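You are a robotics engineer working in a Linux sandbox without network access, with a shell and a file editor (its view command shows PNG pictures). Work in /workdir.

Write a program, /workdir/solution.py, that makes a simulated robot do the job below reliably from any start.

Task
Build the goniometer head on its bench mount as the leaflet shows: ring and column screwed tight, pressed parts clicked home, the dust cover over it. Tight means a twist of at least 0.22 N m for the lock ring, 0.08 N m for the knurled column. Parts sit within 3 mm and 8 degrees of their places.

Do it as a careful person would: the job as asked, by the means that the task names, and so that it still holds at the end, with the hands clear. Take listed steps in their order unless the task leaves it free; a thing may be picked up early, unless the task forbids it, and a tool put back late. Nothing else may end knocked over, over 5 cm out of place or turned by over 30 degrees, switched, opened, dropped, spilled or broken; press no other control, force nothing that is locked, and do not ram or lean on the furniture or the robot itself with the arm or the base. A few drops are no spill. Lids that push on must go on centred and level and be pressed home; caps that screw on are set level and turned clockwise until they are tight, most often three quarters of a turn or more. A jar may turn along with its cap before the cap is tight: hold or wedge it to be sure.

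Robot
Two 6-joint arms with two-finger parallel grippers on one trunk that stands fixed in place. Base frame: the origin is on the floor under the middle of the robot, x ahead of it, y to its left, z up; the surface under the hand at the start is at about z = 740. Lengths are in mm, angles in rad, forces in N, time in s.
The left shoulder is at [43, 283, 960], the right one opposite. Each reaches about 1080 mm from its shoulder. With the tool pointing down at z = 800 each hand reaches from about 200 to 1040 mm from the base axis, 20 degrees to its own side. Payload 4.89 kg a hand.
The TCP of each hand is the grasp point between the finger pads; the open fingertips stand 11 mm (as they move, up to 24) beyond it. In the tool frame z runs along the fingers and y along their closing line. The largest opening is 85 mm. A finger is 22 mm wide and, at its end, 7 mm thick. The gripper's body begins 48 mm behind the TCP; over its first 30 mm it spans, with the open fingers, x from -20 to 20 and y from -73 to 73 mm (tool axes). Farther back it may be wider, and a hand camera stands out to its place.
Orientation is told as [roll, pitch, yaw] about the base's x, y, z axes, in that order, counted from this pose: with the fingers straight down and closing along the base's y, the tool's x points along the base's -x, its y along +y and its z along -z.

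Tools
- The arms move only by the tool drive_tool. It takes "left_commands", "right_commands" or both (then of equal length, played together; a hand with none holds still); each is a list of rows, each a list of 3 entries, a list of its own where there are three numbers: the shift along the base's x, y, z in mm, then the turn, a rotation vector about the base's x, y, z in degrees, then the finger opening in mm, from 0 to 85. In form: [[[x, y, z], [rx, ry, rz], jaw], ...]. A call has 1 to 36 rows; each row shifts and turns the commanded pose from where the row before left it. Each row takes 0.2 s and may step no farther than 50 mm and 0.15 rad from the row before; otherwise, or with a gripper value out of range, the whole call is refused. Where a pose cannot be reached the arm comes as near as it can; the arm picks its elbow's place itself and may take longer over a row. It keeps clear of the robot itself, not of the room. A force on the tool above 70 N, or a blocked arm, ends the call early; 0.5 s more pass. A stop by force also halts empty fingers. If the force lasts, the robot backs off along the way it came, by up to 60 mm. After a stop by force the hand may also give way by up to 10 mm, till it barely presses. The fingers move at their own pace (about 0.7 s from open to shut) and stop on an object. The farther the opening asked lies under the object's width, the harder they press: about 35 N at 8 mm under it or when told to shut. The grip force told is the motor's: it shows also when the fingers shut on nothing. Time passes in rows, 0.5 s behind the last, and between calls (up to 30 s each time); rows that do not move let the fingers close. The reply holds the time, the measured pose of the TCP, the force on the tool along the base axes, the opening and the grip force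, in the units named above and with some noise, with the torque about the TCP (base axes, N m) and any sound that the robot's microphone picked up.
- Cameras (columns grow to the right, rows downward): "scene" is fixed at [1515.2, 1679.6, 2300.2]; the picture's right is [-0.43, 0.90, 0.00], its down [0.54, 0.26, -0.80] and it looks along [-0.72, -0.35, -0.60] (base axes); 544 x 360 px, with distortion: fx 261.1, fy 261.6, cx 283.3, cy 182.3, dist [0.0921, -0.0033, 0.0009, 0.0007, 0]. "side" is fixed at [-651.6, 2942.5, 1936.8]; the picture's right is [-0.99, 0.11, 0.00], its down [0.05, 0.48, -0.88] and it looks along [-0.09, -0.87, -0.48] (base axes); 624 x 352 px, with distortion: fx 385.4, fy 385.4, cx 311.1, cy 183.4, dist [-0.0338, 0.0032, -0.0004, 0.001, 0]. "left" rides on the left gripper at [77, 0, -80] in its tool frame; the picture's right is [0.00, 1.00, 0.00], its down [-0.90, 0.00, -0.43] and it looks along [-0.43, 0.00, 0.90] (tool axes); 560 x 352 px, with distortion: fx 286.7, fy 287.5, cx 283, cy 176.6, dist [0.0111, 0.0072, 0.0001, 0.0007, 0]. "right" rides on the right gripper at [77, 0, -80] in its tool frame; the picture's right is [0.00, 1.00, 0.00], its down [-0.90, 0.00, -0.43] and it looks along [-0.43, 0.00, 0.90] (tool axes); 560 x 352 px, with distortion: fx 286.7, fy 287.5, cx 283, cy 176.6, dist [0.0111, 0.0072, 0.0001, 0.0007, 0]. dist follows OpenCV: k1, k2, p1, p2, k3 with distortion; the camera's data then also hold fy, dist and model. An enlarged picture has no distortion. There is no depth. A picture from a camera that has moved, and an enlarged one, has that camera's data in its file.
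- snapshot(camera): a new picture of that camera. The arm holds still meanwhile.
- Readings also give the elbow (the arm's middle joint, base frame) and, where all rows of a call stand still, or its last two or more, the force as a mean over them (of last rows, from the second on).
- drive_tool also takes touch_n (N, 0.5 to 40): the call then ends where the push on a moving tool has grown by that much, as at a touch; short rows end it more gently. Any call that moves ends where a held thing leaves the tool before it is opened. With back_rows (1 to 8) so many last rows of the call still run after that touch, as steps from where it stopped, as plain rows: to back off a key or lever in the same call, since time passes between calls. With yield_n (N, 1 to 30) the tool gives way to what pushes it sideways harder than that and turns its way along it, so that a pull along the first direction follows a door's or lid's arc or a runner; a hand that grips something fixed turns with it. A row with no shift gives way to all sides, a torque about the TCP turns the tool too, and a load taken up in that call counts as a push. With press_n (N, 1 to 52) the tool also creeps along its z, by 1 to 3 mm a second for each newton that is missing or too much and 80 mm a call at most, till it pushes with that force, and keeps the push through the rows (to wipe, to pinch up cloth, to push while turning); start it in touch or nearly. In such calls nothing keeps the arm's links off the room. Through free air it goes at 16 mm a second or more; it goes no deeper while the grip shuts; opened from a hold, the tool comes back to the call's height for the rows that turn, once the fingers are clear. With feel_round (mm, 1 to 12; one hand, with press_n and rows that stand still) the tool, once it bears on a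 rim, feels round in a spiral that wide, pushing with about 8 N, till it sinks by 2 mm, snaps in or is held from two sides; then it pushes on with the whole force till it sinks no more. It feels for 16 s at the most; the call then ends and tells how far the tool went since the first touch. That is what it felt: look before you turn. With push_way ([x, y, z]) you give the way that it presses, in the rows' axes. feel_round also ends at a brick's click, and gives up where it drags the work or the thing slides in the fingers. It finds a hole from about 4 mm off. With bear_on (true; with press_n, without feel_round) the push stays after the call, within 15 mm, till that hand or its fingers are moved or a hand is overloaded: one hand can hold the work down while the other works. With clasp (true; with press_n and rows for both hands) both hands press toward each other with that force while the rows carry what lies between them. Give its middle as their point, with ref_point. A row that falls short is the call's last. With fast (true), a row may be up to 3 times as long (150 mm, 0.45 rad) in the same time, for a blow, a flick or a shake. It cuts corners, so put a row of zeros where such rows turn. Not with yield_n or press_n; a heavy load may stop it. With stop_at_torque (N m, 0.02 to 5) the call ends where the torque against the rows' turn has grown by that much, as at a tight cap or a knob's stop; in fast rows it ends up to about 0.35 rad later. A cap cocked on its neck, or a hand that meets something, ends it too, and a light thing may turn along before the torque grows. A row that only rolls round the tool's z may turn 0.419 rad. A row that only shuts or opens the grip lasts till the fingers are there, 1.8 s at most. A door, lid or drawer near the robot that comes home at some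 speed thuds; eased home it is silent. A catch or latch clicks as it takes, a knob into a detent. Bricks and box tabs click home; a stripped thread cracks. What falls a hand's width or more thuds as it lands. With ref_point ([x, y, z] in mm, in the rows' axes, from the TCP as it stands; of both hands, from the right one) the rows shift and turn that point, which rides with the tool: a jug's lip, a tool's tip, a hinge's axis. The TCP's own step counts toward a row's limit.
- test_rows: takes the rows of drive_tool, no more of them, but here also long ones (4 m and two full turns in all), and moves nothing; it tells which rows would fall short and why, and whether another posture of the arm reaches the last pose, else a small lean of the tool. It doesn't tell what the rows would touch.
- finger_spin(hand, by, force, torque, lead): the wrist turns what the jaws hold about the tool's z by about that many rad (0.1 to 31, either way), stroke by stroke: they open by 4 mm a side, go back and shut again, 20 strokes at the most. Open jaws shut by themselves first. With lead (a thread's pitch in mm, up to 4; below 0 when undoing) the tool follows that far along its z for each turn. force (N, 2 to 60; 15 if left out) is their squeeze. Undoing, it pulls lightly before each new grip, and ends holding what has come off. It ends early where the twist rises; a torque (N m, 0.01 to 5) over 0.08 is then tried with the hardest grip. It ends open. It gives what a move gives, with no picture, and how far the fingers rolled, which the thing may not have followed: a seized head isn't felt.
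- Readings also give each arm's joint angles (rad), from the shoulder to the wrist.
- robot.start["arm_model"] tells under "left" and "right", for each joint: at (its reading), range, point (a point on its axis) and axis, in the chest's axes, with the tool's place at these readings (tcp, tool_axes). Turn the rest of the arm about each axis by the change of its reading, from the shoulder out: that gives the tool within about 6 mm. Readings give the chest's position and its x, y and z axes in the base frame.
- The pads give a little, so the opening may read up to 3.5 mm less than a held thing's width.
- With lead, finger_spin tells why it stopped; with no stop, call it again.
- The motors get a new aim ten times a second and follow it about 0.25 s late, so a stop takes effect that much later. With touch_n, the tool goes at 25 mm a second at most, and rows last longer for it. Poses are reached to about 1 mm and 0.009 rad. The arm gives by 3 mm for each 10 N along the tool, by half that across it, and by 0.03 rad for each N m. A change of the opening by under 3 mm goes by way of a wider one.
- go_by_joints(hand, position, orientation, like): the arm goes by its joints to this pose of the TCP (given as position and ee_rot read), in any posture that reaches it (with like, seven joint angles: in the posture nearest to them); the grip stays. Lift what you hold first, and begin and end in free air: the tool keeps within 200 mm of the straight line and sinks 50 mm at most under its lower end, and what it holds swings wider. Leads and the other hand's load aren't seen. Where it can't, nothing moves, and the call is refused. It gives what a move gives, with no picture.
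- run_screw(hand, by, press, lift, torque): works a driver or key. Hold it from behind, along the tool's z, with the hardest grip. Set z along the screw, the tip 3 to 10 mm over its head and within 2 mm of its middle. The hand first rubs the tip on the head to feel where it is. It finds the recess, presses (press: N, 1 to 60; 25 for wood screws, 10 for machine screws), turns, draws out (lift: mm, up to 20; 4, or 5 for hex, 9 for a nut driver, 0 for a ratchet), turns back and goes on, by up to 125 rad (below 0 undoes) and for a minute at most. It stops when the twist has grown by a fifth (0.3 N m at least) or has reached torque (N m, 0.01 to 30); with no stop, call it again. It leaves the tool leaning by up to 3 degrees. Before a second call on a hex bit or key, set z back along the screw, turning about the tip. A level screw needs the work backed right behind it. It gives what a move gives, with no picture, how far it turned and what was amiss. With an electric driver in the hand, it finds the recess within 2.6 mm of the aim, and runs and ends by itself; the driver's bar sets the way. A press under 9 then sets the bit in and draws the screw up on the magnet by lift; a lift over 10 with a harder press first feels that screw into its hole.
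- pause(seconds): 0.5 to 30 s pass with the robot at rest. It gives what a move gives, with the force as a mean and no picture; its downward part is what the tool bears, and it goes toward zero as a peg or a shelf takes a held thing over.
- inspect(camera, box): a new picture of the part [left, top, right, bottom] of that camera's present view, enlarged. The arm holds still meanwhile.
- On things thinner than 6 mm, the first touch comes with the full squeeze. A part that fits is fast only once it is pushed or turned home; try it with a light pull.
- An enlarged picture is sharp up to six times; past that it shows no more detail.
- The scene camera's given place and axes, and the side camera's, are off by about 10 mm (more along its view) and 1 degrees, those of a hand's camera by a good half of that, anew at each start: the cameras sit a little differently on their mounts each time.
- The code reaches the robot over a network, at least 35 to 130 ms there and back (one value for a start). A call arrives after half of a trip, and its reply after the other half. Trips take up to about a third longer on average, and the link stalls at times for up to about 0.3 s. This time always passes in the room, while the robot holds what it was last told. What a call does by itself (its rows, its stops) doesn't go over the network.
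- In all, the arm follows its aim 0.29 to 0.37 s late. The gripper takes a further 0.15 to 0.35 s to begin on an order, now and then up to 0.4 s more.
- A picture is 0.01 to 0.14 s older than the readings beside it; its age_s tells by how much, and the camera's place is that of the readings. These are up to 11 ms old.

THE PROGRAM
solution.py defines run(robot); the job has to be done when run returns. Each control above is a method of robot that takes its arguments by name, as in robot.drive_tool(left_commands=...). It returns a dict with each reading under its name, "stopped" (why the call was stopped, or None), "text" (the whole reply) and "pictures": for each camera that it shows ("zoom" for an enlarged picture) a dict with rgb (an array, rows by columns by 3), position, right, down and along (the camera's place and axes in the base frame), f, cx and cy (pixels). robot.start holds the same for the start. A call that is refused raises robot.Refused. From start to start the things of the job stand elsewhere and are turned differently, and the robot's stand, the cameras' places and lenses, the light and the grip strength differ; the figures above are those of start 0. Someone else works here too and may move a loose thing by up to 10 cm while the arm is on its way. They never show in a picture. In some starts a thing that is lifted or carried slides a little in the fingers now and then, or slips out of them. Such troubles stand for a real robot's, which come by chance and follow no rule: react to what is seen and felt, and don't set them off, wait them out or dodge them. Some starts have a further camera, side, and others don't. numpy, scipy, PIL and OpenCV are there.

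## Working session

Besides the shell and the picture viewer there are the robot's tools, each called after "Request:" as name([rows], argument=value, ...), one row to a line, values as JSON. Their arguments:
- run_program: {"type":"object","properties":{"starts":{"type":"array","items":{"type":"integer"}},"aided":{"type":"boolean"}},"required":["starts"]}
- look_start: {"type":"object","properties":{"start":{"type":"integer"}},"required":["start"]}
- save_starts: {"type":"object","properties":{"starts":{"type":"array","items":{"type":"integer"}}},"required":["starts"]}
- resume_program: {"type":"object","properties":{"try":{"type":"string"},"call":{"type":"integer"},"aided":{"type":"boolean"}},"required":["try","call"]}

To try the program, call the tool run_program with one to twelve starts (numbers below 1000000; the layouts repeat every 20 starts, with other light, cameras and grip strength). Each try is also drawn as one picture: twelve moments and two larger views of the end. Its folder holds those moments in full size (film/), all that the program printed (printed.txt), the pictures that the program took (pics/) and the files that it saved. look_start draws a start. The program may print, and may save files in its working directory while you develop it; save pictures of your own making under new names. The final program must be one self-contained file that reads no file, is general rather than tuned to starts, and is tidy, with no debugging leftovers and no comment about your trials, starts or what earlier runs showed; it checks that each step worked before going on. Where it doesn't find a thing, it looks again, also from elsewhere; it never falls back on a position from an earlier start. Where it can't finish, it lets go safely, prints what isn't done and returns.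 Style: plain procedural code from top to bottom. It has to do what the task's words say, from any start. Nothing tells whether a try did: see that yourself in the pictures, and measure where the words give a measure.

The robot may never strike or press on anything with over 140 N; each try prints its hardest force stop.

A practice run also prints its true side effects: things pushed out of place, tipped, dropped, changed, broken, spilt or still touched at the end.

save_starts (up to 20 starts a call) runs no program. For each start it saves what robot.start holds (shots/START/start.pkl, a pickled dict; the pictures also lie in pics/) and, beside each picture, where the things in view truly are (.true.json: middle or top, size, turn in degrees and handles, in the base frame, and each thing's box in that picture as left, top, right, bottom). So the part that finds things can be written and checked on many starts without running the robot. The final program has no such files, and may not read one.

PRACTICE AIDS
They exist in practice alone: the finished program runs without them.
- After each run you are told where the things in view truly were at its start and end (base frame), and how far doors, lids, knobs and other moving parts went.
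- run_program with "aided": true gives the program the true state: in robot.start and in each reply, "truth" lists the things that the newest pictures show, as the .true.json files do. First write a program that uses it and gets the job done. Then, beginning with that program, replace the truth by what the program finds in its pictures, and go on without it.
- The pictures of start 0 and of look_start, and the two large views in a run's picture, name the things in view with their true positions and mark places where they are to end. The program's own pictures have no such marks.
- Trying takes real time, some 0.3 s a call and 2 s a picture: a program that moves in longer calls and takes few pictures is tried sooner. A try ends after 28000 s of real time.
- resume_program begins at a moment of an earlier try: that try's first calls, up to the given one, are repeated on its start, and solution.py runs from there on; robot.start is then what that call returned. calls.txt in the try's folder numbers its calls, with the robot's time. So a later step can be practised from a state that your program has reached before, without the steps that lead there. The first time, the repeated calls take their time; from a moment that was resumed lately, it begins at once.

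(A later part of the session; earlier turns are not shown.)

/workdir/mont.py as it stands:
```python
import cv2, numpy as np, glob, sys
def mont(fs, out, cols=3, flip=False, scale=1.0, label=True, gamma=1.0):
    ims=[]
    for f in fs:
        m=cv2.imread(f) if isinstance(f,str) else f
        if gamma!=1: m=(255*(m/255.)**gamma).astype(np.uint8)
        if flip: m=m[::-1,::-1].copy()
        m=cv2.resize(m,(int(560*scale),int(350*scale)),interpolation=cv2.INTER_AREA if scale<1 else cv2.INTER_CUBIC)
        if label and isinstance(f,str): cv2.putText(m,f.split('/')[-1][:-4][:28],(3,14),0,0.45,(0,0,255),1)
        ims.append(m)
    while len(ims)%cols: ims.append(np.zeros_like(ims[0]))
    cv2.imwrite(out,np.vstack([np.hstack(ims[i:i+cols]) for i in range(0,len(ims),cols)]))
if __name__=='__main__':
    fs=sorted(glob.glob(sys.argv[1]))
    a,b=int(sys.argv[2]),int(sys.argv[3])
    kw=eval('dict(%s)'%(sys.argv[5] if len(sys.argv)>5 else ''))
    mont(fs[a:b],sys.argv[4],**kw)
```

```bash
cd /workdir; cat src/f_handling.py
```

```text
# ---------------------------------------------------------------- picking up and putting down

# Where a part can be pinched: the turn of the fingers on it (or any turn, or by its ends), its width, the middle of
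# the two faces, their half length, their lowest and highest z, and the usual height of the fingertips.
GRIPS = dict(
    base=[("any", 26, (0, 0), 0, 6, 23, 8), ("any", 36, (0, 0), 0, 0, 6, 1), ("ends", 30, (0, 0), 2, -2, 2, -8)],
    ring=[("any", 50, (0, 0), 0, 0, 16.5, 4.5)],
    rail=[(90, 30, (0, 0), 20, 0, 7, 1), (0, 49.7, (0, 4.25), 15, 0, 7, 1)],
    lower=[(90, 49.7, (-4.25, 0), 15, 0, 12, 2.5), (0, 30, (-4.25, 0), 24, 0, 12, 2.5)],
    upper=[(0, 30, (0, 0), 15, 0, 12, 2.5), (90, 30, (0, 0), 15, 5, 12, 2.5)],
    pin=[("any", 12, (0, 0), 0, 6.7, 29.2, 19.5), ("ends", 30, (0, 0), 2, -2, 2, -8)],
    column=[("any", 21.6, (0, 0), 0, 13, 23.2, 14), ("ends", 30, (0, 0), 2, -2, 2, -8)],
    cup=[("any", 18, (0, 0), 0, 0.5, 13.5, 2), ("ends", 14, (0, 0), 6, -6, 6, -7)],
    sample=[("any", 12, (0, 0), 0, 0.7, 11, 4)],
    cover=[("any", 20, (0, 0), 0, 141, 159, 146)],
    lying_cover=[("any", 78, (0, 0), 0, 105, 141, 117)],
)
SHIFTS = np.arange(-21.0, 22)
IN_FINGERS = (2, 1, 2, 0.005, 0.2, 0.005)   # a fit's slack, in the tool frame, for a part between the pads
tried = []        # the tool's orientations with which the part at hand has been reached for
spots_used = []   # and the places where things have been set aside for its sake


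def depth_limits(tool, boxes, cloud):
    """For each shift along the tool's x, how far the tool must stay back along its z (below zero) to touch nothing."""
    x, y, z = put(inv(tool), cloud[:, :3]).T
    berth, limits = cloud[:, 3], np.zeros(len(SHIFTS))
    for x0, x1, y0, y1, z0, z1 in boxes:
        k = (y > y0 - berth) & (y < y1 + berth) & (z < z1 + berth) & (z > z0 - 45) & (x > x0 - 30) & (x < x1 + 30)
        hit = np.abs(x[k] - SHIFTS[:, None] - (x0 + x1) / 2) < (x1 - x0) / 2 + berth[k]
        limits = np.minimum(limits, np.where(hit, z[k] - z1 - berth[k] / 2, 0).min(1, initial=0))
    corners = (put(tool, corners_of(boxes)) + SHIFTS[:, None, None, None] * tool[:3, 0]).reshape(-1, 3)
    gaps = (corners[:, 2] - ground(corners)).reshape(len(SHIFTS), -1, 8).min(2) - np.where(np.arange(len(boxes)) < 4, 1.2, 8)
    return np.minimum(limits, gaps.min(1) / -tool[2, 2])


def uppermost(T):
    """The direction round a part's axis (degrees) that points most upward."""
    return math.degrees(math.atan2(T[2, 1], T[2, 0]))


def holds(kind, T):
    """The ways to hold a part from above: tool pose in the part's frame, width, face points in the tool frame, lean."""
    for turn, width, (x, y), half, low, high, tips in GRIPS["lying_cover" if kind == "cover" and tilt_of(T) > 50 else kind]:
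        faces = np.array([(s, 0, z) for s in np.arange(-half, half + 1, 2) for z in np.arange(low + 0.25, high, 0.5)])
        if turn == "ends":
            pinches = [frame(0, 0, width / 2, uppermost(T)) @ pitched(90) @ frame(yaw=yaw) for yaw in (90, 270)]
        else:
            yaws = uppermost(T) + np.arange(0, 360, 15) if turn == "any" else (turn, turn + 180)
            pinches = [frame(x, y, 0, yaw) for yaw in yaws]
        for pinch, lean in itertools.product(pinches, range(-180, 180, 15)):
            tool = frame(z=tips + 7) @ pitched(lean) @ DOWN @ frame(z=7 - fingertip(width))
            if (T @ pinch @ tool)[2, 2] < -0.45 and abs((T @ pinch)[2, 1]) < 0.52:
                yield pinch @ tool, width, put(inv(tool), faces), 90 if turn == "ends" else lean


def firmness(faces, width, depths):
    """For each shift, how much of a part's faces lies well between the pads; 1 is plenty."""
    between = (np.abs(faces[:, 0] - SHIFTS[:, None]) < 9.8) & (faces[:, 2] - depths[:, None] < fingertip(width) - 2.2)
    return np.minimum(between.sum(1) / (16 if len(faces) < 50 else 90), 1)


def plan(name, goals, berths=1.0):
    """The best hold that is free at the part and along one of the goals, each a cost and poses that end at it.

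    Returns hand, grip, width, opening and goal, or None.
    """
    kind, T = kind_of(name), loose[name]
    cloud, own = obstacles(name) * [1, 1, 1, berths], put(T, skin(SHAPES[kind]))
    here, there = (cloud[norm(cloud[:, :3] - P[:3, 3], axis=1) < 330] for P in (T, goals[0][1][-1]))
    options, known = [], {}
    for (grip, width, faces, lean), (cost, poses) in itertools.product(holds(kind, T), goals):
        if (poses[-1] @ grip)[2, 2] < -0.33:
            cost += 0.3 * abs(lean) + sum(tilt_of(P) ** 2 / 150 + 0.02 * abs(yaw_of(P)) for P in (T @ grip @ DOWN, poses[-1] @ grip @ DOWN))
            cost += 40 * max(0, 0.6 + (T @ grip @ CAMERA)[2, 2])
            cost += 12 * sum((R * (T @ grip)[:3, :3]).sum() > 2.7 for R in tried[:-1])
            options += [(cost - 0.05 * SIDE[hand] * T[1, 3] - gap, hand, gap, grip, width, faces, poses)
                        for hand in SIDE for gap in (min(12, 85 - width), 6)]
    least, chosen = 999, None
    for cost, hand, gap, grip, width, faces, poses in sorted(options, key=lambda option: option[0]):
        if cost > least:
            break
        start, end = [(w, *(P @ grip).round(1).ravel()) for w, P in ((width + gap, T), (width, poses[-1]))]
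        if start not in known:
            wider = own[np.abs(put(inv(T @ grip), own)[:, 1]) > width / 2 + 0.5]
            known[start] = depth_limits(T @ grip, hand_boxes(width + gap, width), np.vstack([here, np.c_[wider, np.full(len(wider), 1.5)]]))
        if firmness(faces, width, known[start]).max() < 0.4:
            continue
        if end not in known:
            known[end] = np.min([depth_limits(P @ grip, hand_boxes(width + 7, width), there) for P in poses], axis=0)
        depths = np.minimum(known[start], known[end])
        firm = firmness(faces, width, depths)
        costs = cost + 40 * (1 - firm) + 0.3 * np.abs(SHIFTS) + 9999 * (firm < 0.4)
        if costs.min() < least:
            grip = grip @ frame(SHIFTS[costs.argmin()], 0, depths[costs.argmin()])
            for tool in (T @ grip, poses[-1] @ grip, at_least(T @ grip @ frame(z=-40), 950), frame(z=60) @ poses[-1] @ grip):
                key = (hand, *tool[:3, :3].round(1).ravel(), *(tool[:3, 3] // 25))
                if key not in known:
                    known[key] = arm_fits(hand, tool, cloud)
                if not known[key]:
                    break
            else:
                least, chosen = costs.min(), (hand, grip, width, width + gap, poses[-1])
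    return chosen


def room_to_lean(spot, cloud):
    """The sides (degrees) from which a hand could reach for this spot at a slant."""
    tools = {yaw: spot @ frame(z=10, yaw=yaw) @ pitched(47) @ DOWN @ frame(z=-24) for yaw in range(-135, 180, 45)}
    return [yaw for yaw, tool in tools.items() if clearance(tool, hand_boxes(45, 45)[4:], cloud) > 8
            and any(arm_fits(hand, tool, cloud) and arm_fits(hand, at_least(tool, 950), cloud) for hand in SIDE)]


def free_spot(name):
    """A flat place in easy reach, well away from everything else, and the sides from which a hand can lean in there."""
    mount, cloud, radius = built["mount"], obstacles(name), 45 if name == "cover" else SHAPES[kind_of(name)]["radius"] + 8
    low, tall = (cloud[cloud[:, 2] > BOARD_Z + height, :2][::4] for height in (0.5, 60))
    places = []
    for x, y in itertools.product(np.arange(460, mount[0, 3] + 120, 20), np.arange(-340, 341, 20)):
        heights = ground(ring_of(12) * radius + (x, y, 0))
        if np.ptp(heights) == 0 and heights[0] <= BOARD_Z:
            worth = min(norm(low - (x, y), axis=1).min(), radius + 45) - 0.04 * norm(loose[name][:2, 3] - (x, y))
            if name == "cover":
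                worth += 0.5 * min(norm(mount[:2, 3] - (x, y)), 230)
            else:
                worth += 0.2 * norm(tall - (x, y), axis=1).min(initial=250) - 0.06 * abs(y) + 25 * (heights[0] == BOARD_Z)
            places.append((worth - 40 * sum(norm(used - (x, y)) < 50 for used in spots_used), x, y, heights[0]))
    for _, *place in sorted(places, reverse=True):
        sides = room_to_lean(frame(*place), cloud)
        if len(sides) > 1:
            return frame(*place), sides
    raise Setback("there is no free place")


def in_tool_frame(view, hand):
    back = inv(pose_of(hand))
    return dict(view, T=back @ view["T"], blockers=[(hulls, back @ B) for hulls, B in view["blockers"]])


def has_slid(hand):
    """Looks whether the held part sits otherwise in the fingers than when it was picked up, and notes how far down."""
    shape, (pose, before, best) = SHAPES[kind_of(held["name"])], held["at_first"]
    view = in_tool_frame(look_at(hand, put(pose_of(hand) @ pose, shape["points"]), 6), hand)
    looks, match = fit(shape, before, [view], IN_FINGERS)
    if match > 0.65 * best:
        points, normals = visible_edges(shape, before, view)
        if held["name"] == "cover":
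            held["pose"] = looks
        if held["name"] == "cover" or np.percentile(np.abs(((put(looks @ inv(before), points) - points) * normals).sum(1)), 85) < 1:
            return False
    slides = [frame(*(-pose_of(hand)[2, :3] * far)) for far in np.arange(-8, 10, 0.5)]
    held["pose"] = max(slides, key=lambda slide: support(shape, slide @ before, [view])) @ pose
    return True


def withdraw(hand, opening):
    """Opens the fingers and backs off."""
    held.clear()
    set_jaw(hand, min(opening, 85))
    move(hand, aim[hand] @ frame(z=-24), step=6)


def look_again(kind, T, view, slack, radius=0):
    """Corrects the pose of a part from one picture. Returns it with its match; a round part keeps its turn."""
    seen, match = likeliest(kind, T, [view], slack)
    if radius:
        elsewhere = likeliest(kind, locate(SHAPES[kind], [T], view, radius, 0.4)[0][1], [view], slack)
        seen, match = elsewhere if elsewhere[1] > match + 0.08 else (seen, match)
    sight, moved = middle_of(kind, seen) - view["T"][:3, 3], middle_of(kind, seen) - middle_of(kind, T)
    if norm(rotation_of(inv(T) @ seen)) < 0.3:   # a grazing view tells little about the distance along it
        seen = frame(*(-sight * (sight @ moved) / (sight @ (sight * [1, 1, 4])))) @ seen
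    return seen @ frame(yaw=-yaw_of(inv(T) @ seen) * (kind in ROUND)), match


def pick(name, hand, grip, width, opening):
    """Grips a part and lifts it. False, with the hand empty, if it lies another way round than it seemed."""
    kind, planned = kind_of(name), loose[name]
    shape, lean = SHAPES[kind], 0.03 if kind == "cover" else 5e-4
    tried.append((planned @ grip)[:3, :3])
    make_way_for(hand)
    travel(hand, planned @ grip @ frame(z=-40), opening)
    view = look_at(hand, put(planned, shape["points"]), 10)
    T, match = look_again(kind, planned, view, (20, 20, 10 * lean, lean, lean, 1), 7)
    if match < (0.2 if kind == "cover" else 0.4):
        raise Setback("it is not where it was")
    loose[name] = T
    if norm(middle_of(name, T) - middle_of(name, planned)) > (8 if kind == "cover" else 4):
        raise Setback("it has been moved")
    if norm(rotation_of(inv(planned) @ T)) > 0.3:
        return False

    tool = T @ grip
    move(hand, tool @ frame(z=-14), step=15, rest=2)
    home_in(hand, tool @ frame(z=-14), (0, 0, 20), (1, 1, 1.5))
    if move(hand, aim[hand] @ frame(z=13.5), step=4, rest=2, touch_n=4):
        home_in(hand, tool, (0, 0, 20), (1.3, 1.3, 0.7))
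    elif put(inv(tool), pose_of(hand)[:3, 3])[2] < -3:
        raise Setback("the fingers met something")
    else:
        move(hand, aim[hand] @ frame(z=-0.7), rest=2)
    set_jaw(hand, 0)
    if not -4 < now[hand + "_opening"] - width < 2.5:
        false_leads.extend([middle_of(name, T)] * (now[hand + "_opening"] < 3))
        withdraw(hand, opening)
        raise Setback("the fingers did not close on it")

    x, _, z = put(inv(pose_of(hand)), tool[:3, 3])
    gripped = pose_of(hand) @ frame(x, 0, z) @ inv(grip)
    view = look_at(hand, put(gripped, shape["points"]), 6)
    seen, match = look_again(kind, gripped, view, (2, 2, 10 * lean, lean, lean, 0.005))
    if match > 0.3 and norm(rotation_of(inv(gripped) @ seen)) > 0.35:
        loose[name] = seen
        withdraw(hand, opening)
        return False
    pose = inv(pose_of(hand)) @ (seen if match > 0.3 else gripped)
    held.update(name=name, hand=hand, width=width, pose=pose, origin=loose.pop(name),
                at_first=(pose, *fit(shape, pose, [in_tool_frame(view, hand)], IN_FINGERS)))
    shift(hand, 24 * UP, step=6)
    return True


def put_down(hand, goal):
    """Sets the held part down gently in this pose and lets go of it."""
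    name = held["name"]
    travel(hand, frame(z=22) @ goal @ inv(held["pose"]), rest=1)
    shift(hand, -10 * UP, step=5, touch_n=5)
    shift(hand, -18 * UP, step=1.5, rest=2, touch_n=2.5)
    relax(hand)
    loose[name] = settled(SHAPES[kind_of(name)], pose_of(hand) @ held["pose"])
    withdraw(hand, held["width"] + 7)


def take(name, goals_for):
    """Picks a part up so that it can be brought to one of its goals. Returns hand and goal, or None if no hold is free."""
    for _ in range(4):
        goals = goals_for(name)
        chosen = goals and (plan(name, goals) or plan(name, goals, 0.4))
        if not chosen:
            return None
        if pick(name, *chosen[:4]):
            return chosen[0], chosen[4]
    raise Setback("it is not clear how it lies")


def resting_goals(name):
    """Ways to leave a part at a free place: upright, at a slant from which it drops upright, or lying in easy reach."""
    kind, (spot, sides) = kind_of(name), free_spot(name)
    shape, ways, goals = SHAPES[kind], resting_ways(kind), []
    spins = (0, 90, 180, 270)
    if kind in ROUND:
        spins = 180 - uppermost(loose[name]) + np.arange(0, 360, 45 if tilt_of(loose[name]) > 155 else 360)
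    for spin, slant in itertools.product(spins, (0, 15, 30, 45)):
        T = pitched(slant) @ frame(yaw=spin)
        points, middle = put(T, shape["points"]), put(T, shape["middle"])
        foot = points[points[:, 2].argmin()]
        if slant == 0 or foot[0] - middle[0] > 0.17 * (middle[2] - foot[2]):
            T = frame(*-middle[:2], 2.5 * (slant > 0) - foot[2]) @ T
            goals += [(slant, [spot @ frame(yaw=yaw) @ T]) for yaw in range(0, 360, 45)]
    for lying in [ways[1] @ frame(yaw=spin) for spin in spins] if kind in ROUND else ways[1:]:
        goals += [(120 - 60 * lying[2, 2] + 0.1 * abs(yaw), [spot @ frame(yaw=yaw) @ lying]) for yaw in sides]
    return goals


def set_aside(name):
    """Moves a part to a free place. False if it can't be gripped."""
    taken = take(name, resting_goals)
    if taken:
        spots_used.append(middle_of(name, taken[1])[:2])
        put_down(*taken)
    return taken is not None
```

```bash
cd /workdir; cat src/g_assembly.py; cat hc.txt; cat mk.sh; cat tail.py | head -80
```

```text
# ---------------------------------------------------------------- building the head

# For each part: what it sits on, its pose there, and two heights above that seat: where it first meets the head,
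# and where it stops unless it is screwed in. Last, the force (N) to press it with.
SEATS = dict(
    base=("mount", frame(z=32), 6, 0, 6), ring=("mount", frame(z=26), 18, 4, 5), rail=("base", frame(z=24), 6, 0, 18),
    lower=("rail", frame(z=7), 0, 0, 0), pin1=("rail", frame(0, 21.6, 1), 5, 0, 14),
    upper=("lower", frame(z=12), 0, 0, 0), pin2=("lower", frame(-21.6, 0, 6), 5, 0, 14),
    column=("upper", frame(z=12), 8, 4.5, 5), cup=("column", frame(z=24), 6, 0, 14),
    sample=("cup", frame(z=10), 4, 0, 3), cover=("mount", frame(z=12), 132, 0, 3),
)
CLICKING = ("rail", "pin1", "pin2", "cup")
RUNS = dict(lower=np.array([0, -1.0, 0]), upper=np.array([1.0, 0, 0]))   # the way that each slide is pushed on
RUN_IN = 33
TWISTS = dict(ring=(0.22, 0.42), column=(0.08, 0.17))   # N m: what is asked for, and what is aimed at
THREAD = 4 * 2 * np.pi
RING_GRIP = 26   # N: enough for the twist, without dragging the mount about


def seat_of(name):
    return built[SEATS[name][0]] @ SEATS[name][1]


def seat_goals(name):
    """The poses in which a part counts as fitted, each with the way that leads to it."""
    if name in ("base", "cover") and tilt_of(loose[name]) > 40:   # these are stood up first, to see the key or get at the knob
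        return []
    turn = 180 if name == "upper" else 15 if kind_of(name) in ROUND and name != "base" else 360
    before = [frame(*(-RUNS[name] * far)) for far in (RUN_IN, RUN_IN / 2)] if name in RUNS else []
    return [(0, [seat_of(name) @ T @ frame(yaw=yaw) for T in before + [frame(z=SEATS[name][3])]]) for yaw in range(0, 360, turn)]


def head_top():
    return max(put(T, SHAPES[kind_of(name)]["points"])[:, 2].max() for name, T in built.items())


def carry_along(name, change):
    """Notes that a fitted part has moved, and with it all that was fitted after it."""
    for other in list(built)[list(built).index(name):]:
        built[other] = change @ built[other]


def measure_head(hand, top):
    """Looks where the mount and the parts on it stand now, since the mount can slide. Returns the picture."""
    shape, slack = SHAPES["mount"], (20, 20, 0.005, 1e-4, 1e-4, 0.1)
    for wide in (False, True, False):
        mount = built["mount"]
        view = look_at(hand, put(mount, [*(ring_of(8) * 50 + 12 * UP), (top + 15 - BOARD_Z) * UP]), 110 if wide else 8)
        seen = screened(view, "mount")
        T, match = fit(shape, mount, [seen], slack)
        if match < 0.5:
            turns = [mount @ frame(yaw=yaw) for yaw in range(-45, 46, 5)]
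            for _, start in locate(shape, turns, seen, *((110, 1.7) if wide else (25, 0.6)))[:3]:
                T, match = max((T, match), fit(shape, start, [seen], slack), key=lambda f: f[1])
        if match > 0.3:
            turn = max(range(-40, 41), key=lambda yaw: max(support(LABEL, T @ frame(yaw=yaw), [seen]), 15) + 12 * (yaw == 0))
            T = fit(shape, T @ frame(yaw=turn), [seen], slack)[0] if turn else T
            carry_along("mount", T @ inv(mount))
            if not wide:
                break
    else:
        raise Setback("the mount is not to be seen")
    for name in [name for name in built if name in ("rail", "lower", "upper")]:
        T, match = fit(SHAPES[name], built[name], [screened(view, name)], (0.3, 0.3, 0.002, 1e-4, 1e-4, 0.02), (1.5, 1, 0.6, 0.4))
        if match > 0.3:
            turn = rotation_of(T @ inv(built[name]))[2]
            carry_along("rail", turned(turn * UP * (1 if name == "rail" else 0.5), built["mount"][:3, 3]))
    return view


def hover(name, hand, spin):
    """Holds a part above and behind its seat, and measures both. Returns the pose in which it is to end."""
    goal = seat_of(name) @ spin
    tool = frame(z=max(head_top() + 12 - goal[2, 3], 25)) @ goal @ inv(held["pose"])
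    away = -tool[:3, 0] * [1, 1, 0]
    tool = frame(*(away / norm(away) * (15 + np.abs(SHAPES[kind_of(name)]["points"][:, :2]).max()))) @ tool
    travel(hand, cleared(hand, tool, 6))
    if has_slid(hand):
        raise Setback("it has slid in the fingers")
    measure_head(hand, head_top())
    return seat_of(name) @ spin


def bring(hand, pose):
    """Takes the held part across to above a pose, then down to it, and sets its foot exactly."""
    tool = pose @ inv(held["pose"])
    move(hand, at_least(tool, aim[hand][2, 3]), step=15, rest=1)
    if move(hand, tool, step=5, rest=2, touch_n=4):
        home_in(hand, tool, held["pose"][:3, 3])


def short_of(hand, goal):
    """Where the held part's foot is, counted from the goal."""
    return put(pose_of(hand) @ held["pose"], (0, 0, 0)) - goal[:3, 3]


def press(hand, force, **options):
    """Pushes down, lightly at first and giving way sideways in between, until a click is heard or nothing sinks any more."""
    snaps = now["snaps"]
    for push in (min(force, 6), force, force, force):
        relax(hand, across=UP)
        height = pose_of(hand)[2, 3]
        drive(hand, [], 8, press_n=9 if options else push, push_way=[0, 0, -1], **options)
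        if now["snaps"] > snaps or not options and push == force and pose_of(hand)[2, 3] > height - 0.7:
            break
        options = {}


def wiggle(hand, goal, force):
    """Turns a keyed part to and fro under a push until its key drops in."""
    for degrees in (6, -12, 18, -24, 12):
        there = turned(np.radians(degrees) * UP, goal[:3, 3]) @ aim[hand]
        drive(hand, way(hand, aim[hand], there, 1, 0.02), press_n=force, push_way=[0, 0, -1], stop_at_torque=0.12)
        if short_of(hand, goal)[2] < 1.3:
            break


def insert(name, hand, spin):
    """Lowers a part onto its peg, thread or recess and presses it home. True once it is there."""
    _, _, entry, rest, push = SEATS[name]
    slack = 3.5 if name == "cover" else 1.3
    for _ in range(2):
        goal, snaps = hover(name, hand, spin), now["snaps"]
        if kind_of(name) == "pin":
            away = (goal[:3, 3] - built[SEATS[name][0]][:3, 3]) * [1, 1, 0]
            bring(hand, frame(*(0.9 * away / norm(away) + 15 * UP)) @ goal)
            shift(hand, -7 * UP, step=2, touch_n=3)
        bring(hand, frame(z=entry + 3 - rest) @ goal)
        shift(hand, -(short_of(hand, goal)[2] + 1.2) * UP, step=5 if name == "cover" else 2, rest=2, touch_n=3)
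        if now["snaps"] == snaps and (name in CLICKING or short_of(hand, goal)[2] > slack):
            press(hand, push)
        for remedy in ("feel", "wiggle", "feel") if name in ("base", "rail") else ("feel",):
            if now["snaps"] > snaps or short_of(hand, goal)[2] < slack:
                break
            if remedy == "wiggle":
                wiggle(hand, goal, push)
            elif name not in ("base", "rail") or short_of(hand, goal)[2] > 4:
                press(hand, push, feel_round=2.5)
        relax(hand)
        if now["snaps"] > snaps:
            return True
        has_slid(hand)
        if short_of(hand, goal)[2] < slack + 1.2 * (name in CLICKING):
            return True
        shift(hand, (entry + 6 - rest - short_of(hand, goal)[2]) * UP, step=4)
    return False


def slide_on(name, hand, spin):
    """Sets a slide down in front of its dovetail and pushes it along towards the wall. True once the dovetail holds it."""
    for attempt in range(3):
        goal = hover(name, hand, spin)
        run = seat_of(name)[:3, :3] @ RUNS[name]
        start = frame(*(-RUN_IN * run)) @ goal
        bring(hand, frame(z=3) @ start)
        shift(hand, -(short_of(hand, goal)[2] + 1.5 * attempt) * UP, step=1, rest=2, touch_n=3)
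        relax(hand)
        for left in (29, 26, 22, 15, 8, 3, 1.5, 0, -1, -2, -3):
            shift(hand, (-short_of(hand, goal) @ run - left) * run, step=3, rest=3)
            if -force_on(hand) @ run > (4.5 if short_of(hand, goal) @ run > -1.3 else 7):
                break
            relax(hand, across=run)
        relax(hand)
        if short_of(hand, goal) @ run > -22:
            return True
        shift(hand, -(short_of(hand, start) @ run + 1) * run, step=3)
    return False


def where_on_head(name, hand):
    """Looks at a part that has been let go on the head. Returns its offset from its seat, or None if it isn't there."""
    kind, (x, y, z) = kind_of(name), seat_of(name)[:3, 3]
    turn = yaw_of(aim[hand] @ DOWN) if tilt_of(aim[hand] @ DOWN) < 20 else 0
    top = max(head_top(), z + SHAPES[kind]["points"][:, 2].max())
    travel(hand, cleared(hand, frame(x, y, top + 45, turn) @ frame(-10) @ DOWN, 6), 85, lowest=830)
    view = screened(measure_head(hand, top), name)
    shape, seat = SHAPES[kind], seat_of(name)
    if name in RUNS:
        starts, slack = [frame(*(-far * RUNS[name])) for far in range(0, RUN_IN + 3, 3)], (1, 1, 0.005, 1e-4, 1e-4, 0.02)
    else:
        starts, slack = [frame(z=z) for z in (0, 2, 4, 6, 8)], (0.1, 0.1, 2, 1e-4, 1e-4, 0.02)
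    T, match = max((fit(shape, seat @ start, [view], slack, (1.5, 1, 0.6, 0.5)) for start in starts), key=lambda f: f[1])
    body = painted(kind, T, view) > 0
    share = colours(view)[COLOUR[kind]][body].sum() / max(body.sum(), 1)
    return put(inv(seat), T[:3, 3]) if share > 0.35 and match > (0.45 if 20 < shape["radius"] < 40 else 0.1) else None


def search_head(name):
    """Looks whether a part has stayed on the head or the mount, off its seat. True if so, and then it is on the map again."""
    top, foot = (np.r_[built["mount"][:2, 3], z] for z in (head_top(), BOARD_Z + 20))
    T = any_pose(name, two_views((top + foot) / 2, 60), [top, foot] if top[2] > foot[2] + 30 else [top], 55)
    if T is not None:
        loose[name] = T
    return T is not None


def nudge_home(name, hand, offset):
    """Pushes a slide, or presses a part that clicks, the rest of its way with the shut fingers."""
    T = seat_of(name) @ frame(*offset)
    top = SHAPES[kind_of(name)]["points"][:, 2].max() if name != "rail" else 12
    if name in RUNS:
        tool = T @ frame(*(-27 * RUNS[name] + 4 * UP), 90 * (name == "upper")) @ DOWN @ frame(z=-fingertip(0))
    else:
        tool = T @ frame(z=top + 4) @ DOWN @ frame(z=-fingertip(0))
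    travel(hand, frame(z=20) @ tool, 0, lowest=830)
    move(hand, tool, step=5, rest=2, touch_n=4)
    if name in RUNS:
        run = T[:3, :3] @ RUNS[name]
        shift(hand, (5 - offset @ RUNS[name]) * run, step=2, rest=2, touch_n=6)
        shift(hand, -3 * run)
    else:
        shift(hand, -6 * UP, step=2, touch_n=3)
        press(hand, 24)
    shift(hand, 25 * UP, step=6)


def roll(hand, angle, step, lead=0.0, **options):
    """Turns the tool clockwise (rad) about its axis. Returns how far it went, and whether nothing stopped it."""
    before, count = now[hand + "_joint angles"][6], math.ceil(abs(angle) / step)
    poses = [aim[hand] @ frame(0, 0, lead * part / (2 * np.pi), math.degrees(part)) for part in np.linspace(0, angle, count + 1)[1:]]
    free = drive(hand, poses, **options)
    return SIDE[hand] * (before - now[hand + "_joint angles"][6]), free


def tighten(hand, name, room):
    """Turns on in small steps, by room (rad) at most. Returns how far it went, and whether the twist came up."""
    (least, wanted), twists, angle = TWISTS[name], [0, 0], 0.0
    if name == "ring":   # a light push keeps the mount from turning along
        shift(hand, min(force_on(hand)[2] - 4, 0) * GIVE * UP)
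    while angle < room - 0.1 and len(twists) < 18:
        angle += roll(hand, 0.05, 0.05)[0]
        twists.append(now[hand + "_moment"][2])
        if np.mean(twists[-3:]) > wanted or len(twists) > 11 and np.mean(twists[-5:]) > 1.2 * least:
            return angle, True
        if len(twists) > 8 and np.mean(twists[-3:]) < 0.5 * least:
            break
    return angle, False


def screw_tight(name, hand, height):
    """Turns the ring or the column down its thread, stroke by stroke. True once it has taken the twist that is asked for."""
    _, width, *_, tips = GRIPS[name][0]
    x, y, z = seat_of(name)[:3, 3] + (tips + fingertip(width)) * UP
    left, tight = THREAD if height > 2.5 else 0.0, False
    travel(hand, frame(x, y, z + 34, yaw_of(aim[hand] @ DOWN)) @ DOWN, width + 9, rest=0, lowest=830)
    while left > -THREAD and not tight:
        set_jaw(hand, width + 9)
        roll(hand, SIDE[hand] * now[hand + "_joint angles"][6] - 2.88, 0.41)
        tool = frame(x, y, z + max(left, 0) / (2 * np.pi), yaw_of(aim[hand] @ DOWN)) @ DOWN
        if not move(hand, tool, step=5, rest=2, touch_n=4) and aim[hand][2, 3] > tool[2, 3] + 5:
            raise Setback("the fingers met something")
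        home_in(hand, tool, within=(0.8, 0.8, 2))
        set_jaw(hand, 0)
        if abs(now[hand + "_opening"] - width) > 4:
            raise Setback("the fingers did not close on it")
        if name == "ring" and now[hand + "_grip_force"] > RING_GRIP + 3:
            set_jaw(hand, width - 8 * RING_GRIP / now[hand + "_grip_force"])
        room = 5.7
        while room > 0.5 and not tight:
            angle, step = (min(room, left - 3), 0.41) if left > 3.5 else (room, 0.05)
            angle, free = roll(hand, angle, step, 1, stop_at_torque=0.55 * TWISTS[name][0] + 0.052)
            more, tight = (0.0, False) if free else tighten(hand, name, room - angle)
            left, room = left - angle - more, room - angle - more
    withdraw(hand, width + 9)
    return tight


def make_fast(name, hand, snaps):
    """Checks a part that has been let go on the head, and finishes what is left: pushing, pressing or screwing."""
    tight = False
    for attempt in range(4):
        offset = where_on_head(name, hand)
        if offset is None:
            return False
        if name in TWISTS:
            if tight and offset[2] < 2.5:
                return True
            tight = screw_tight(name, hand, offset[2])
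        elif name in RUNS:
            if -offset @ RUNS[name] < 0.9 + 0.4 * attempt:
                return True
            nudge_home(name, hand, offset)
        elif name in CLICKING:
            if now["snaps"] > snaps or attempt > 1 and offset[2] < 1.5:
                return True
            nudge_home(name, hand, offset)
        elif offset[2] < (5 if name == "cover" else 3):
            return True
    return False


def make_room_for(name):
    """Moves a part that can't be fitted from where it lies or, if it can't be gripped at all, its nearest neighbour."""
    if not set_aside(name):
        gaps = {other: norm(T[:2, 3] - loose[name][:2, 3]) - SHAPES[kind_of(other)]["radius"] for other, T in loose.items()}
        del gaps[name]
        if min(gaps.values(), default=math.inf) < 90:
            neighbour = min(gaps, key=gaps.get)
            find(neighbour)
            set_aside(neighbour)


def look_for(name, afresh):
    """Finds a part on the table, after moving the cover if that stands in the way of the work."""
    if afresh:
        survey()
    if name != "cover" and "cover" in loose and norm(loose["cover"][:2, 3] - built["mount"][:2, 3]) < 150:
        find("cover")
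        set_aside("cover")
    find(name)


def fit_on(name):
    """Finds a part, carries it to the head and makes it fast there. True once that is seen to be so."""
    hand, snaps, head_searches = None, 0, 0
    tried.clear()
    spots_used.clear()
    for attempt in range(16):
        try:
            if hand and name not in loose and norm(aim[hand][:2, 3] - built["mount"][:2, 3]) < 100:
                if make_fast(name, hand, snaps):
                    built[name] = seat_of(name)
                    return True
                head_searches = 2 * (name != "cover")
            hand, head_searches = None, head_searches - 1
            if head_searches < 0 or not search_head(name):
                head_searches = 0
                look_for(name, attempt % 4 == 3)
            taken = take(name, seat_goals)
            if taken is None:
                make_room_for(name)
                head_searches = 0
                continue
            hand, snaps, head_searches = taken[0], now["snaps"], 0
            if not (slide_on if name in RUNS else insert)(name, hand, inv(seat_of(name)) @ taken[1]):
                raise Setback("it would not go home")
            withdraw(hand, held["width"] + 7)
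        except Setback as why:
            print(f"{name}: {why}")
            back_off()
    return False


def back_off():
    """After a setback: puts back what is still held, and lifts the hands clear."""
    for hand in SIDE:
        try:
            if held.get("hand") == hand:
                shift(hand, 15 * UP, step=5)
                put_down(hand, held["origin"])
        except Setback:
            pass
        if aim[hand][2, 3] < 950:
            withdraw(hand, now[hand + "_opening"] + 8)
            if not move(hand, at_least(aim[hand], 950)):
                move(hand, high_above(aim[hand]))


def run(robot):
    now.update(robot.start, robot=robot, lenses=robot.start["pictures"], snaps=0)
    for hand in SIDE:
        aim[hand], jaw[hand], seating[hand] = pose_of(hand), 85, np.eye(4)
    try:
        if get_bearings():
            for name in ORDER:
                if not fit_on(name):
                    break
    except (Setback, LookupError, robot.Refused) as why:
        print(f"Stopped: {why!r}")
        back_off()
    for hand in SIDE:
        move(hand, at_least(aim[hand], 1040))
    missing = [name for name in ORDER if name not in built]
    print("Not done: " + ", ".join(missing) if missing else "The head is built and covered.")

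_fo2 = fit_on
def fit_on(name):
    if name != 'cover': return True
    built['sample'] = built['mount'] @ frame(z=10); _D['cur'] = 'cover'
    find('cover'); hand, goal = take('cover', resting_goals)
    cloud = obstacles(); cloud = cloud[cloud[:, 2] > BOARD_Z + 3][::5, :2]; best = None
    for x, y, a in itertools.product(range(400, 760, 30), range(-360, 361, 30), range(0, 360, 30)):
        if y * SIDE[hand] < -50: continue
        d = frame(yaw=a)[:2, 0]; line = np.array([x, y]) + np.outer(np.arange(0, 220, 30), d)
        if line[:, 0].min() < 380 or abs(line[:, 1]).max() > 420: continue
        w = norm(line[:, None] - cloud, axis=2).min()
        if best is None or w > best[0]: best = (w, x, y, a)
    _, x, y, a = best; _log('TOPPLE', best)
    T = frame(x, y, BOARD_Z + 30, a) @ pitched(36) @ frame(yaw=-a)
    T = T @ frame(yaw=-yaw_of(T @ inv(held['pose']) @ DOWN))
    travel(hand, T @ inv(held['pose'])); withdraw(hand, 60); ask('pause', seconds=5)
    return _fo2(name)
#!/bin/bash
# mk.sh [state.pkl] : dev solution with logging
cat src/*.py tail.py > solution.py
if [ -n "$1" ]; then python3 - "$1" <<'P'
import sys,base64,pickle
b=open(sys.argv[1],'rb').read(); s=open('solution.py').read()
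open('solution.py','w').write(s.replace('_RESUME = None','_RESUME = %r'%base64.b64encode(b)))
print('resume at call',pickle.loads(b)['n'])
P
fi
python3 -m py_compile solution.py


# ================================================================ DEV ONLY
import pickle as _pk, time as _tm, traceback as _tb, copy as _cp, base64 as _b64
np.set_printoptions(precision=1, suppress=True, linewidth=220)
_D = dict(n=0, depth=0, pics=[], f=None, cur='')
_NAME={'base':'head base','ring':'lock ring','rail':'rail plate','lower':'lower slide','upper':'upper slide','pin':'stop pin','column':'knurled column','cup':'pin cup','sample':'orange sample pin','cover':'dust cover','mount':'bench mount'}
def _log(*a):
    if _D['f'] is None: _D['f'] = open('log.txt', 'w')
    _D['f'].write(' ' * _D['depth'] + ' '.join(str(x) for x in a) + '\n'); _D['f'].flush()
def _v(x, p=1): return '[' + ' '.join(('%.*f' % (p, k)).replace('-0.0 ', '0 ') for k in x) + ']'
def _p(T): return '%s y%.1f t%.1f' % (_v(T[:3, 3]), yaw_of(T), tilt_of(T))
def _err(name, T):
    k = kind_of(name); P = SHAPES[k]['points']; c = put(T, (P.min(0) + P.max(0)) / 2)
    ts = [t for t in now.get('truth') or [] if t['name'] == _NAME[k]]
    if not ts: return ''
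    t = min(ts, key=lambda t: norm(c - t['centre']))
    return 'ERR%s dyaw%.1f tilt%.0f/%s' % (_v(c - t['centre']), wrapped(yaw_of(T) - t['yaw'] - 90), tilt_of(T), t.get('tilt'))
_ask = ask
_LIMIT = 2300
def ask(control, **a):
    _D['n'] += 1
    if now['clock'] > _LIMIT: raise TimeoutError('dev limit')
    try: _ask(control, **a)
    except Setback: 
        _log('#%d LOST' % _D['n'], now['text'][-200:].replace('\n', ' | ')); raise
    if control == 'inspect': return
    hand = next((h for h in SIDE if h + '_commands' in a), held.get('hand', _D.get('hand', 'left'))); _D['hand'] = hand
    s = ''
    if control == 'drive_tool':
        rows = a[hand + '_commands']
        s = '%s%d d%s r%s j%.0f ' % (hand[0], len(rows), _v(np.sum([r[0] for r in rows], 0)), _v(np.sum([r[1] for r in rows], 0), 0), rows[-1][2])
        s += ' '.join('%s=%s' % kv for kv in a.items() if 'commands' not in kv[0] and kv[0] != 'push_way')
    else: s = control
    extra = [l for l in now['text'].split('\n') if l and not l.startswith(('left_', 'right_', 'clock', 'chest', 'truth')) and 'joints allow' not in l]
    extra = ' '.join(extra).replace('the force on the tool changed by as much as was asked', 'TOUCH')
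    if 'TOUCH' in extra: extra = 'TOUCH' + (' snap' if 'snap' in extra else '')
    part = ''
    if held.get('hand') == hand and _D['cur'] in SEATS and SEATS[_D['cur']][0] in built:
        o = put(inv(seat_of(_D['cur'])), (pose_of(hand) @ held['pose'])[:3, 3])
        if norm(o) < 60: part = 'P' + _v(o)
    _log('#%d t%.0f' % (_D['n'], now['clock']), s, '>', _v(now[hand + '_position']), part, 'F' + _v(now[hand + '_contact_force']), 'Mz%.2f' % now[hand + '_moment'][2], 'op%.1f/%.0f' % (now[hand + '_opening'], now[hand + '_grip_force']), extra[:170])
_picture = picture
def picture(hand, box):
    v = _picture(hand, box)
    _D['pics'].append(dict(n=_D['n'], hand=hand, f=v['f'], cx=v['centre'][0] + 0.5, cy=v['centre'][1] + 0.5, tool=pose_of(hand), opening=now[hand + '_opening'], seating=seating[hand].copy(),
        state=_cp.deepcopy(dict(scenery=scenery, built=built, loose=loose, held=held)), truth=now.get('truth'), by=[f.name for f in _tb.extract_stack()[:-1] if f.name not in ('w', 'run', '<module>')][-4:], cur=_D['cur']))
    _log('#%d pic' % _D['n'], hand, _D['pics'][-1]['by'][-2:])
    return v
def _wrap(name, before=lambda *a, **k: '', after=lambda r, *a, **k: r):
    f = globals()[name]
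    def w(*a, **k):
        _log('@' + name, before(*a, **k)); _D['depth'] += 1; t0 = _tm.process_time()
        try: r = f(*a, **k)
        except Exception as e:
            _D['depth'] -= 1; _log('!' + name, repr(e)); raise
        _D['depth'] -= 1
        _log('=' + name, after(r, *a, **k), 'cpu%.0f' % (_tm.process_time() - t0)); return r
    globals()[name] = w
def _stock(): return ' | '.join('%s %s %s' % (n, _p(T), '') for n, T in loose.items())
def _heldinfo():
    if not held: return ''
    return 'held %s %s' % (_v(held['pose'][:3, 3]), _v(np.degrees(rotation_of(held['pose'] @ inv(_D.get('hp', held['pose'])))))) + ' ' + _err(held['name'], pose_of(held['hand']) @ held['pose'])
def _plan(c, name, *a):
    if not c: return None
    hand, grip, w, o, goal = c
    return '%s w%d+%d tip%s yaw%d/%d lean%d/%d' % (hand, w, o - w, _v(put(grip, [0, 0, fingertip(w)])), yaw_of(loose[name] @ grip @ DOWN), yaw_of(goal @ grip @ DOWN), tilt_of(loose[name] @ grip @ DOWN), tilt_of(goal @ grip @ DOWN))
def _fit_on(name):
    _D['cur'] = name
    _pk.dump(dict(n=_D['n'], scenery=scenery, built=built, loose=loose, aim=aim, jaw=jaw, seating=seating, leads=leads, false_leads=false_leads,
                  now={k: v for k, v in now.items() if k not in ('robot', 'pictures', 'lenses')}, lenses={h: dict(now['lenses'][h], rgb=now['lenses'][h]['rgb'].shape) for h in SIDE}), open('state_%s.pkl' % name, 'wb'))
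    _pk.dump(_D['pics'], open('pics.pkl', 'wb'))
    return '%s t%.0f call %d' % (name, now['clock'], _D['n'])
def _picked(name, hand, grip, *a):
    _D['hp'] = inv(grip); return name
_wrap('get_bearings', after=lambda r: '%s mount %s leaflet %s | %s' % (r, _p(built['mount']) if r else '', _p(scenery['leaflet']) if 'leaflet' in scenery else None, _stock()))
_wrap('calibrate_camera', lambda h: h, lambda r, h: '%s %s %s mount %s %s' % (r, _v(seating[h][:3, 3]), _v(np.degrees(rotation_of(seating[h])), 2), _p(built['mount']), _err('mount', built['mount'])))
_wrap('survey', after=lambda r: _stock())
_wrap('identify', lambda k, T: k + ' ' + _p(T), lambda r, k, T: r and '%s %s %s' % (r[0], _p(r[1]), _err(*r)))
_wrap('plan', lambda n, *a: n, _plan)
```

```bash
cd /workdir; ls runs | tail -8; ls runs/028* | head -40; cat rp.py; cat w19.py; cat dev.py | head -40
```

```text
026_start334
026_start336
026_start337
027_start348
028_start322
028_start329
028_start334
028_start337
runs/028_start322:
calls.txt
film
film.png
log.txt
pics
pics.pkl
printed.txt
solution.py
state_cover.pkl

runs/028_start329:
calls.txt
film
film.png
log.txt
pics
pics.pkl
printed.txt
solution.py
state_cover.pkl

runs/028_start334:
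calls.txt
film
film.png
log.txt
pics
pics.pkl
printed.txt
solution.py
state_cover.pkl

runs/028_start337:
calls.txt
film
film.png
log.txt
pics
pics.pkl
from dev import *
from PIL import Image
def pics(run):
    P=pickle.load(open(f'/workdir/runs/{run}/pics.pkl','rb'))
    F=sorted(glob.glob(f'/workdir/runs/{run}/pics/*_zoom.png'),key=lambda f:int(f.split('/')[-1].split('_')[0]))
    for p,f in zip(P,F): p['run']=run; p['file']=f
    return P
def view(p,seat=None):
    rgb=np.array(Image.open(p['file']).convert('RGB'))
    return view_of(dict(rgb=rgb,f=p['f'],cx=p['cx'],cy=p['cy']),p['tool'],p['seating'] if seat is None else seat,p['opening'])
def restore(p):
    for k in ('scenery','built','loose','held'): globals()[k].clear(); globals()[k].update(p['state'][k])
def tr(p,kind,near=None):
    ts=[t for t in p['truth'] or [] if t['name']==NAME[kind_of(kind)]]
    return min(ts,key=lambda t:0 if near is None else norm(t['centre']-near[:3])) if ts else None
from rp import *
run=sys.argv[1]; ns=list(map(int,sys.argv[3:])); name=sys.argv[2]; ims=[]
for p in pics(run):
    if p['n'] in ns:
        restore(p); v=view(p)
        T={**built,**loose}.get(name)
        ims.append(cv2.resize(draw([(SHAPES[kind_of(name)],T)] if T is not None else [],v),(560,350)))
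ims+=[ims[0]*0]*(-len(ims)%2)
cv2.imwrite('v.png',np.vstack([np.hstack(ims[i:i+2]) for i in range(0,len(ims),2)]))
import glob,pickle,time,sys
exec(''.join(open(f).read() for f in sorted(glob.glob('/workdir/src/*.py'))))
np.set_printoptions(precision=2,suppress=True,linewidth=200)
if 'PAD' not in globals(): PAD=120
CAM0=frame(77,0,-80); CAM0[:3,:3]=Rotation.from_matrix(np.array([[0,1,0],[-0.9028,0,-0.43],[-0.43,0,0.9028]]).T).as_matrix()
def vw(l,D=np.eye(4)):
    return view_of(l['pic'],l[l['hand']],D,l.get('open',(85,85))[l['hand']=='right'])
STARTS=(100,101,103,104,106,107,109,114,115,116,117,118)
def data(k): return pickle.load(open(f'/workdir/runs/013_start{k}/log.pkl','rb'))
def draw(items,view,k=1,gamma=0.7,flip=True):
    m=cv2.resize((255*(view['rgb'][:,:,::-1]/255.)**gamma).astype(np.uint8),None,fx=k,fy=k,interpolation=cv2.INTER_CUBIC)
    for shape,T in items:
        W,N,e,s=measure(shape,T,view,0.4)
        for (u,v),g in zip(project(view,W),s):
            cv2.circle(m,(int((u+0.5)*k*16-8),int((v+0.5)*k*16-8)),12,(0,255,0) if g>0.5 else (255,0,255),-1,cv2.LINE_AA,4)
    return m[::-1,::-1].copy() if flip else m
def ortho(view, T, box, scale=14, gamma=0.7, grid=5):
    x0,x1,y0,y1=box
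    X,Y=np.meshgrid(x0+(np.arange(int((x1-x0)*scale))+0.5)/scale, y1-(np.arange(int((y1-y0)*scale))+0.5)/scale)
    uv=project(view,put(T,np.dstack([X,Y,0*X]))).astype(np.float32)
    m=cv2.remap(view['rgb'],uv[...,0],uv[...,1],cv2.INTER_CUBIC)[:,:,::-1]
    m=(255*(m/255.)**gamma).astype(np.uint8).copy(); o=m.copy()
    for k in range(int(math.ceil(x0/grid))*grid,int(x1)+1,grid):
        u=int((k-x0)*scale); cv2.line(o,(u,0),(u,9999),(0,0,255),1); cv2.putText(m,str(k),(u+1,10),0,0.35,(255,0,0),1); cv2.putText(o,str(k),(u+1,10),0,0.35,(255,0,0),1)
    for k in range(int(math.ceil(y0/grid))*grid,int(y1)+1,grid):
        u=int((y1-k)*scale); cv2.line(o,(0,u),(9999,u),(0,0,255),1); cv2.putText(m,str(k),(1,u-1),0,0.35,(255,0,0),1); cv2.putText(o,str(k),(1,u-1),0,0.35,(255,0,0),1)
    return cv2.addWeighted(m,0.65,o,0.35,0)
from mont import mont
NAME={'base':'head base','ring':'lock ring','rail':'rail plate','lower':'lower slide','upper':'upper slide','pin':'stop pin','column':'knurled column','cup':'pin cup','sample':'orange sample pin','cover':'dust cover','mount':'bench mount'}
KIND={v:k for k,v in NAME.items()}
def truth_pose(t):
    n=KIND[t['name']]; o={'rail':(0,4.25),'lower':(-4.25,0)}.get(n,(0,0))
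    return frame(*t['centre'][:2],t['foot_top_z'][0],t['yaw']+90)@frame(-o[0],-o[1])
def centre_of(kind,T):
    P=SHAPES[kind]['points']; return put(T,(P.min(0)+P.max(0))/2)
def survey(k,calibrated=True):
    L=data(k); Ds=pickle.load(open('/workdir/D.pkl','rb'))
    t=[vw(l,Ds[k,l['hand']] if calibrated else np.eye(4)) for l in L if l['tag']=='survey']
    return L,[stitched(t[i:i+4]) for i in range(0,16,4)]
```

```bash
cd /workdir; export OMP_NUM_THREADS=1 OPENBLAS_NUM_THREADS=1; for r in 329 334 322; do echo == $r; grep -n -A400 TOPPLE runs/028_start$r/log.txt | grep -v '#[0-9]* t' | cut -c1-170 | head -24; done
```

```text
== 329
77:TOPPLE (np.float64(197.5572130839735), 400, -30, 90)
82-@fit_on cover t121 call 66
83- @survey 
87-  #70 pic left ['survey', 'photograph_table']
88-  #71 pic left ['survey', 'photograph_table']
89-  #72 pic left ['survey', 'photograph_table']
90-  #73 pic left ['survey', 'photograph_table']
91-  #74 pic left ['survey', 'photograph_table']
92-  #75 pic right ['survey', 'photograph_table']
93-  #76 pic right ['survey', 'photograph_table']
94-  #77 pic right ['survey', 'photograph_table']
95-  #78 pic right ['survey', 'photograph_table']
96-  #79 pic right ['survey', 'photograph_table']
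99-  #82 pic left ['survey', 'photograph_table']
100-  #83 pic left ['survey', 'photograph_table']
101-  #84 pic left ['survey', 'photograph_table']
102-  #85 pic left ['survey', 'photograph_table']
103-  #86 pic left ['survey', 'photograph_table']
104-  #87 pic right ['survey', 'photograph_table']
105-  #88 pic right ['survey', 'photograph_table']
106-  #89 pic right ['survey', 'photograph_table']
107-  #90 pic right ['survey', 'photograph_table']
108-  #91 pic right ['survey', 'photograph_table']
111-  #94 pic left ['survey', 'photograph_table']
== 334
104:TOPPLE (np.float64(109.71044593771987), 400, -150, 90)
109-@fit_on cover t151 call 91
110- @survey 
114-  #95 pic left ['survey', 'photograph_table']
115-  #96 pic left ['survey', 'photograph_table']
116-  #97 pic left ['survey', 'photograph_table']
117-  #98 pic left ['survey', 'photograph_table']
118-  #99 pic left ['survey', 'photograph_table']
119-  #100 pic right ['survey', 'photograph_table']
120-  #101 pic right ['survey', 'photograph_table']
121-  #102 pic right ['survey', 'photograph_table']
122-  #103 pic right ['survey', 'photograph_table']
123-  #104 pic right ['survey', 'photograph_table']
126-  #107 pic left ['survey', 'photograph_table']
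127-  #108 pic left ['survey', 'photograph_table']
128-  #109 pic left ['survey', 'photograph_table']
129-  #110 pic left ['survey', 'photograph_table']
130-  #111 pic left ['survey', 'photograph_table']
131-  #112 pic right ['survey', 'photograph_table']
132-  #113 pic right ['survey', 'photograph_table']
133-  #114 pic right ['survey', 'photograph_table']
134-  #115 pic right ['survey', 'photograph_table']
135-  #116 pic right ['survey', 'photograph_table']
138-  #119 pic left ['survey', 'photograph_table']
== 322
78:TOPPLE (np.float64(96.15973995401336), 400, -210, 270)
83-@fit_on cover t117 call 67
84- @survey 
88-  #71 pic left ['survey', 'photograph_table']
89-  #72 pic left ['survey', 'photograph_table']
90-  #73 pic left ['survey', 'photograph_table']
91-  #74 pic left ['survey', 'photograph_table']
92-  #75 pic left ['survey', 'photograph_table']
93-  #76 pic right ['survey', 'photograph_table']
94-  #77 pic right ['survey', 'photograph_table']
95-  #78 pic right ['survey', 'photograph_table']
96-  #79 pic right ['survey', 'photograph_table']
97-  #80 pic right ['survey', 'photograph_table']
100-  #83 pic left ['survey', 'photograph_table']
101-  #84 pic left ['survey', 'photograph_table']
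102-  #85 pic left ['survey', 'photograph_table']
103-  #86 pic left ['survey', 'photograph_table']
104-  #87 pic left ['survey', 'photograph_table']
105-  #88 pic right ['survey', 'photograph_table']
106-  #89 pic right ['survey', 'photograph_table']
107-  #90 pic right ['survey', 'photograph_table']
108-  #91 pic right ['survey', 'photograph_table']
109-  #92 pic right ['survey', 'photograph_table']
110- =survey cover [998.2 -508.6 776.2] y74.7 t89.8  | lower [619.0 126.2 748.0] y-0.2 t0.0  | upper [567.8 61.7 748.0] y140.4 t0.0  | ring [469.0 35.2 748.0] y6.1 t0.0  
```

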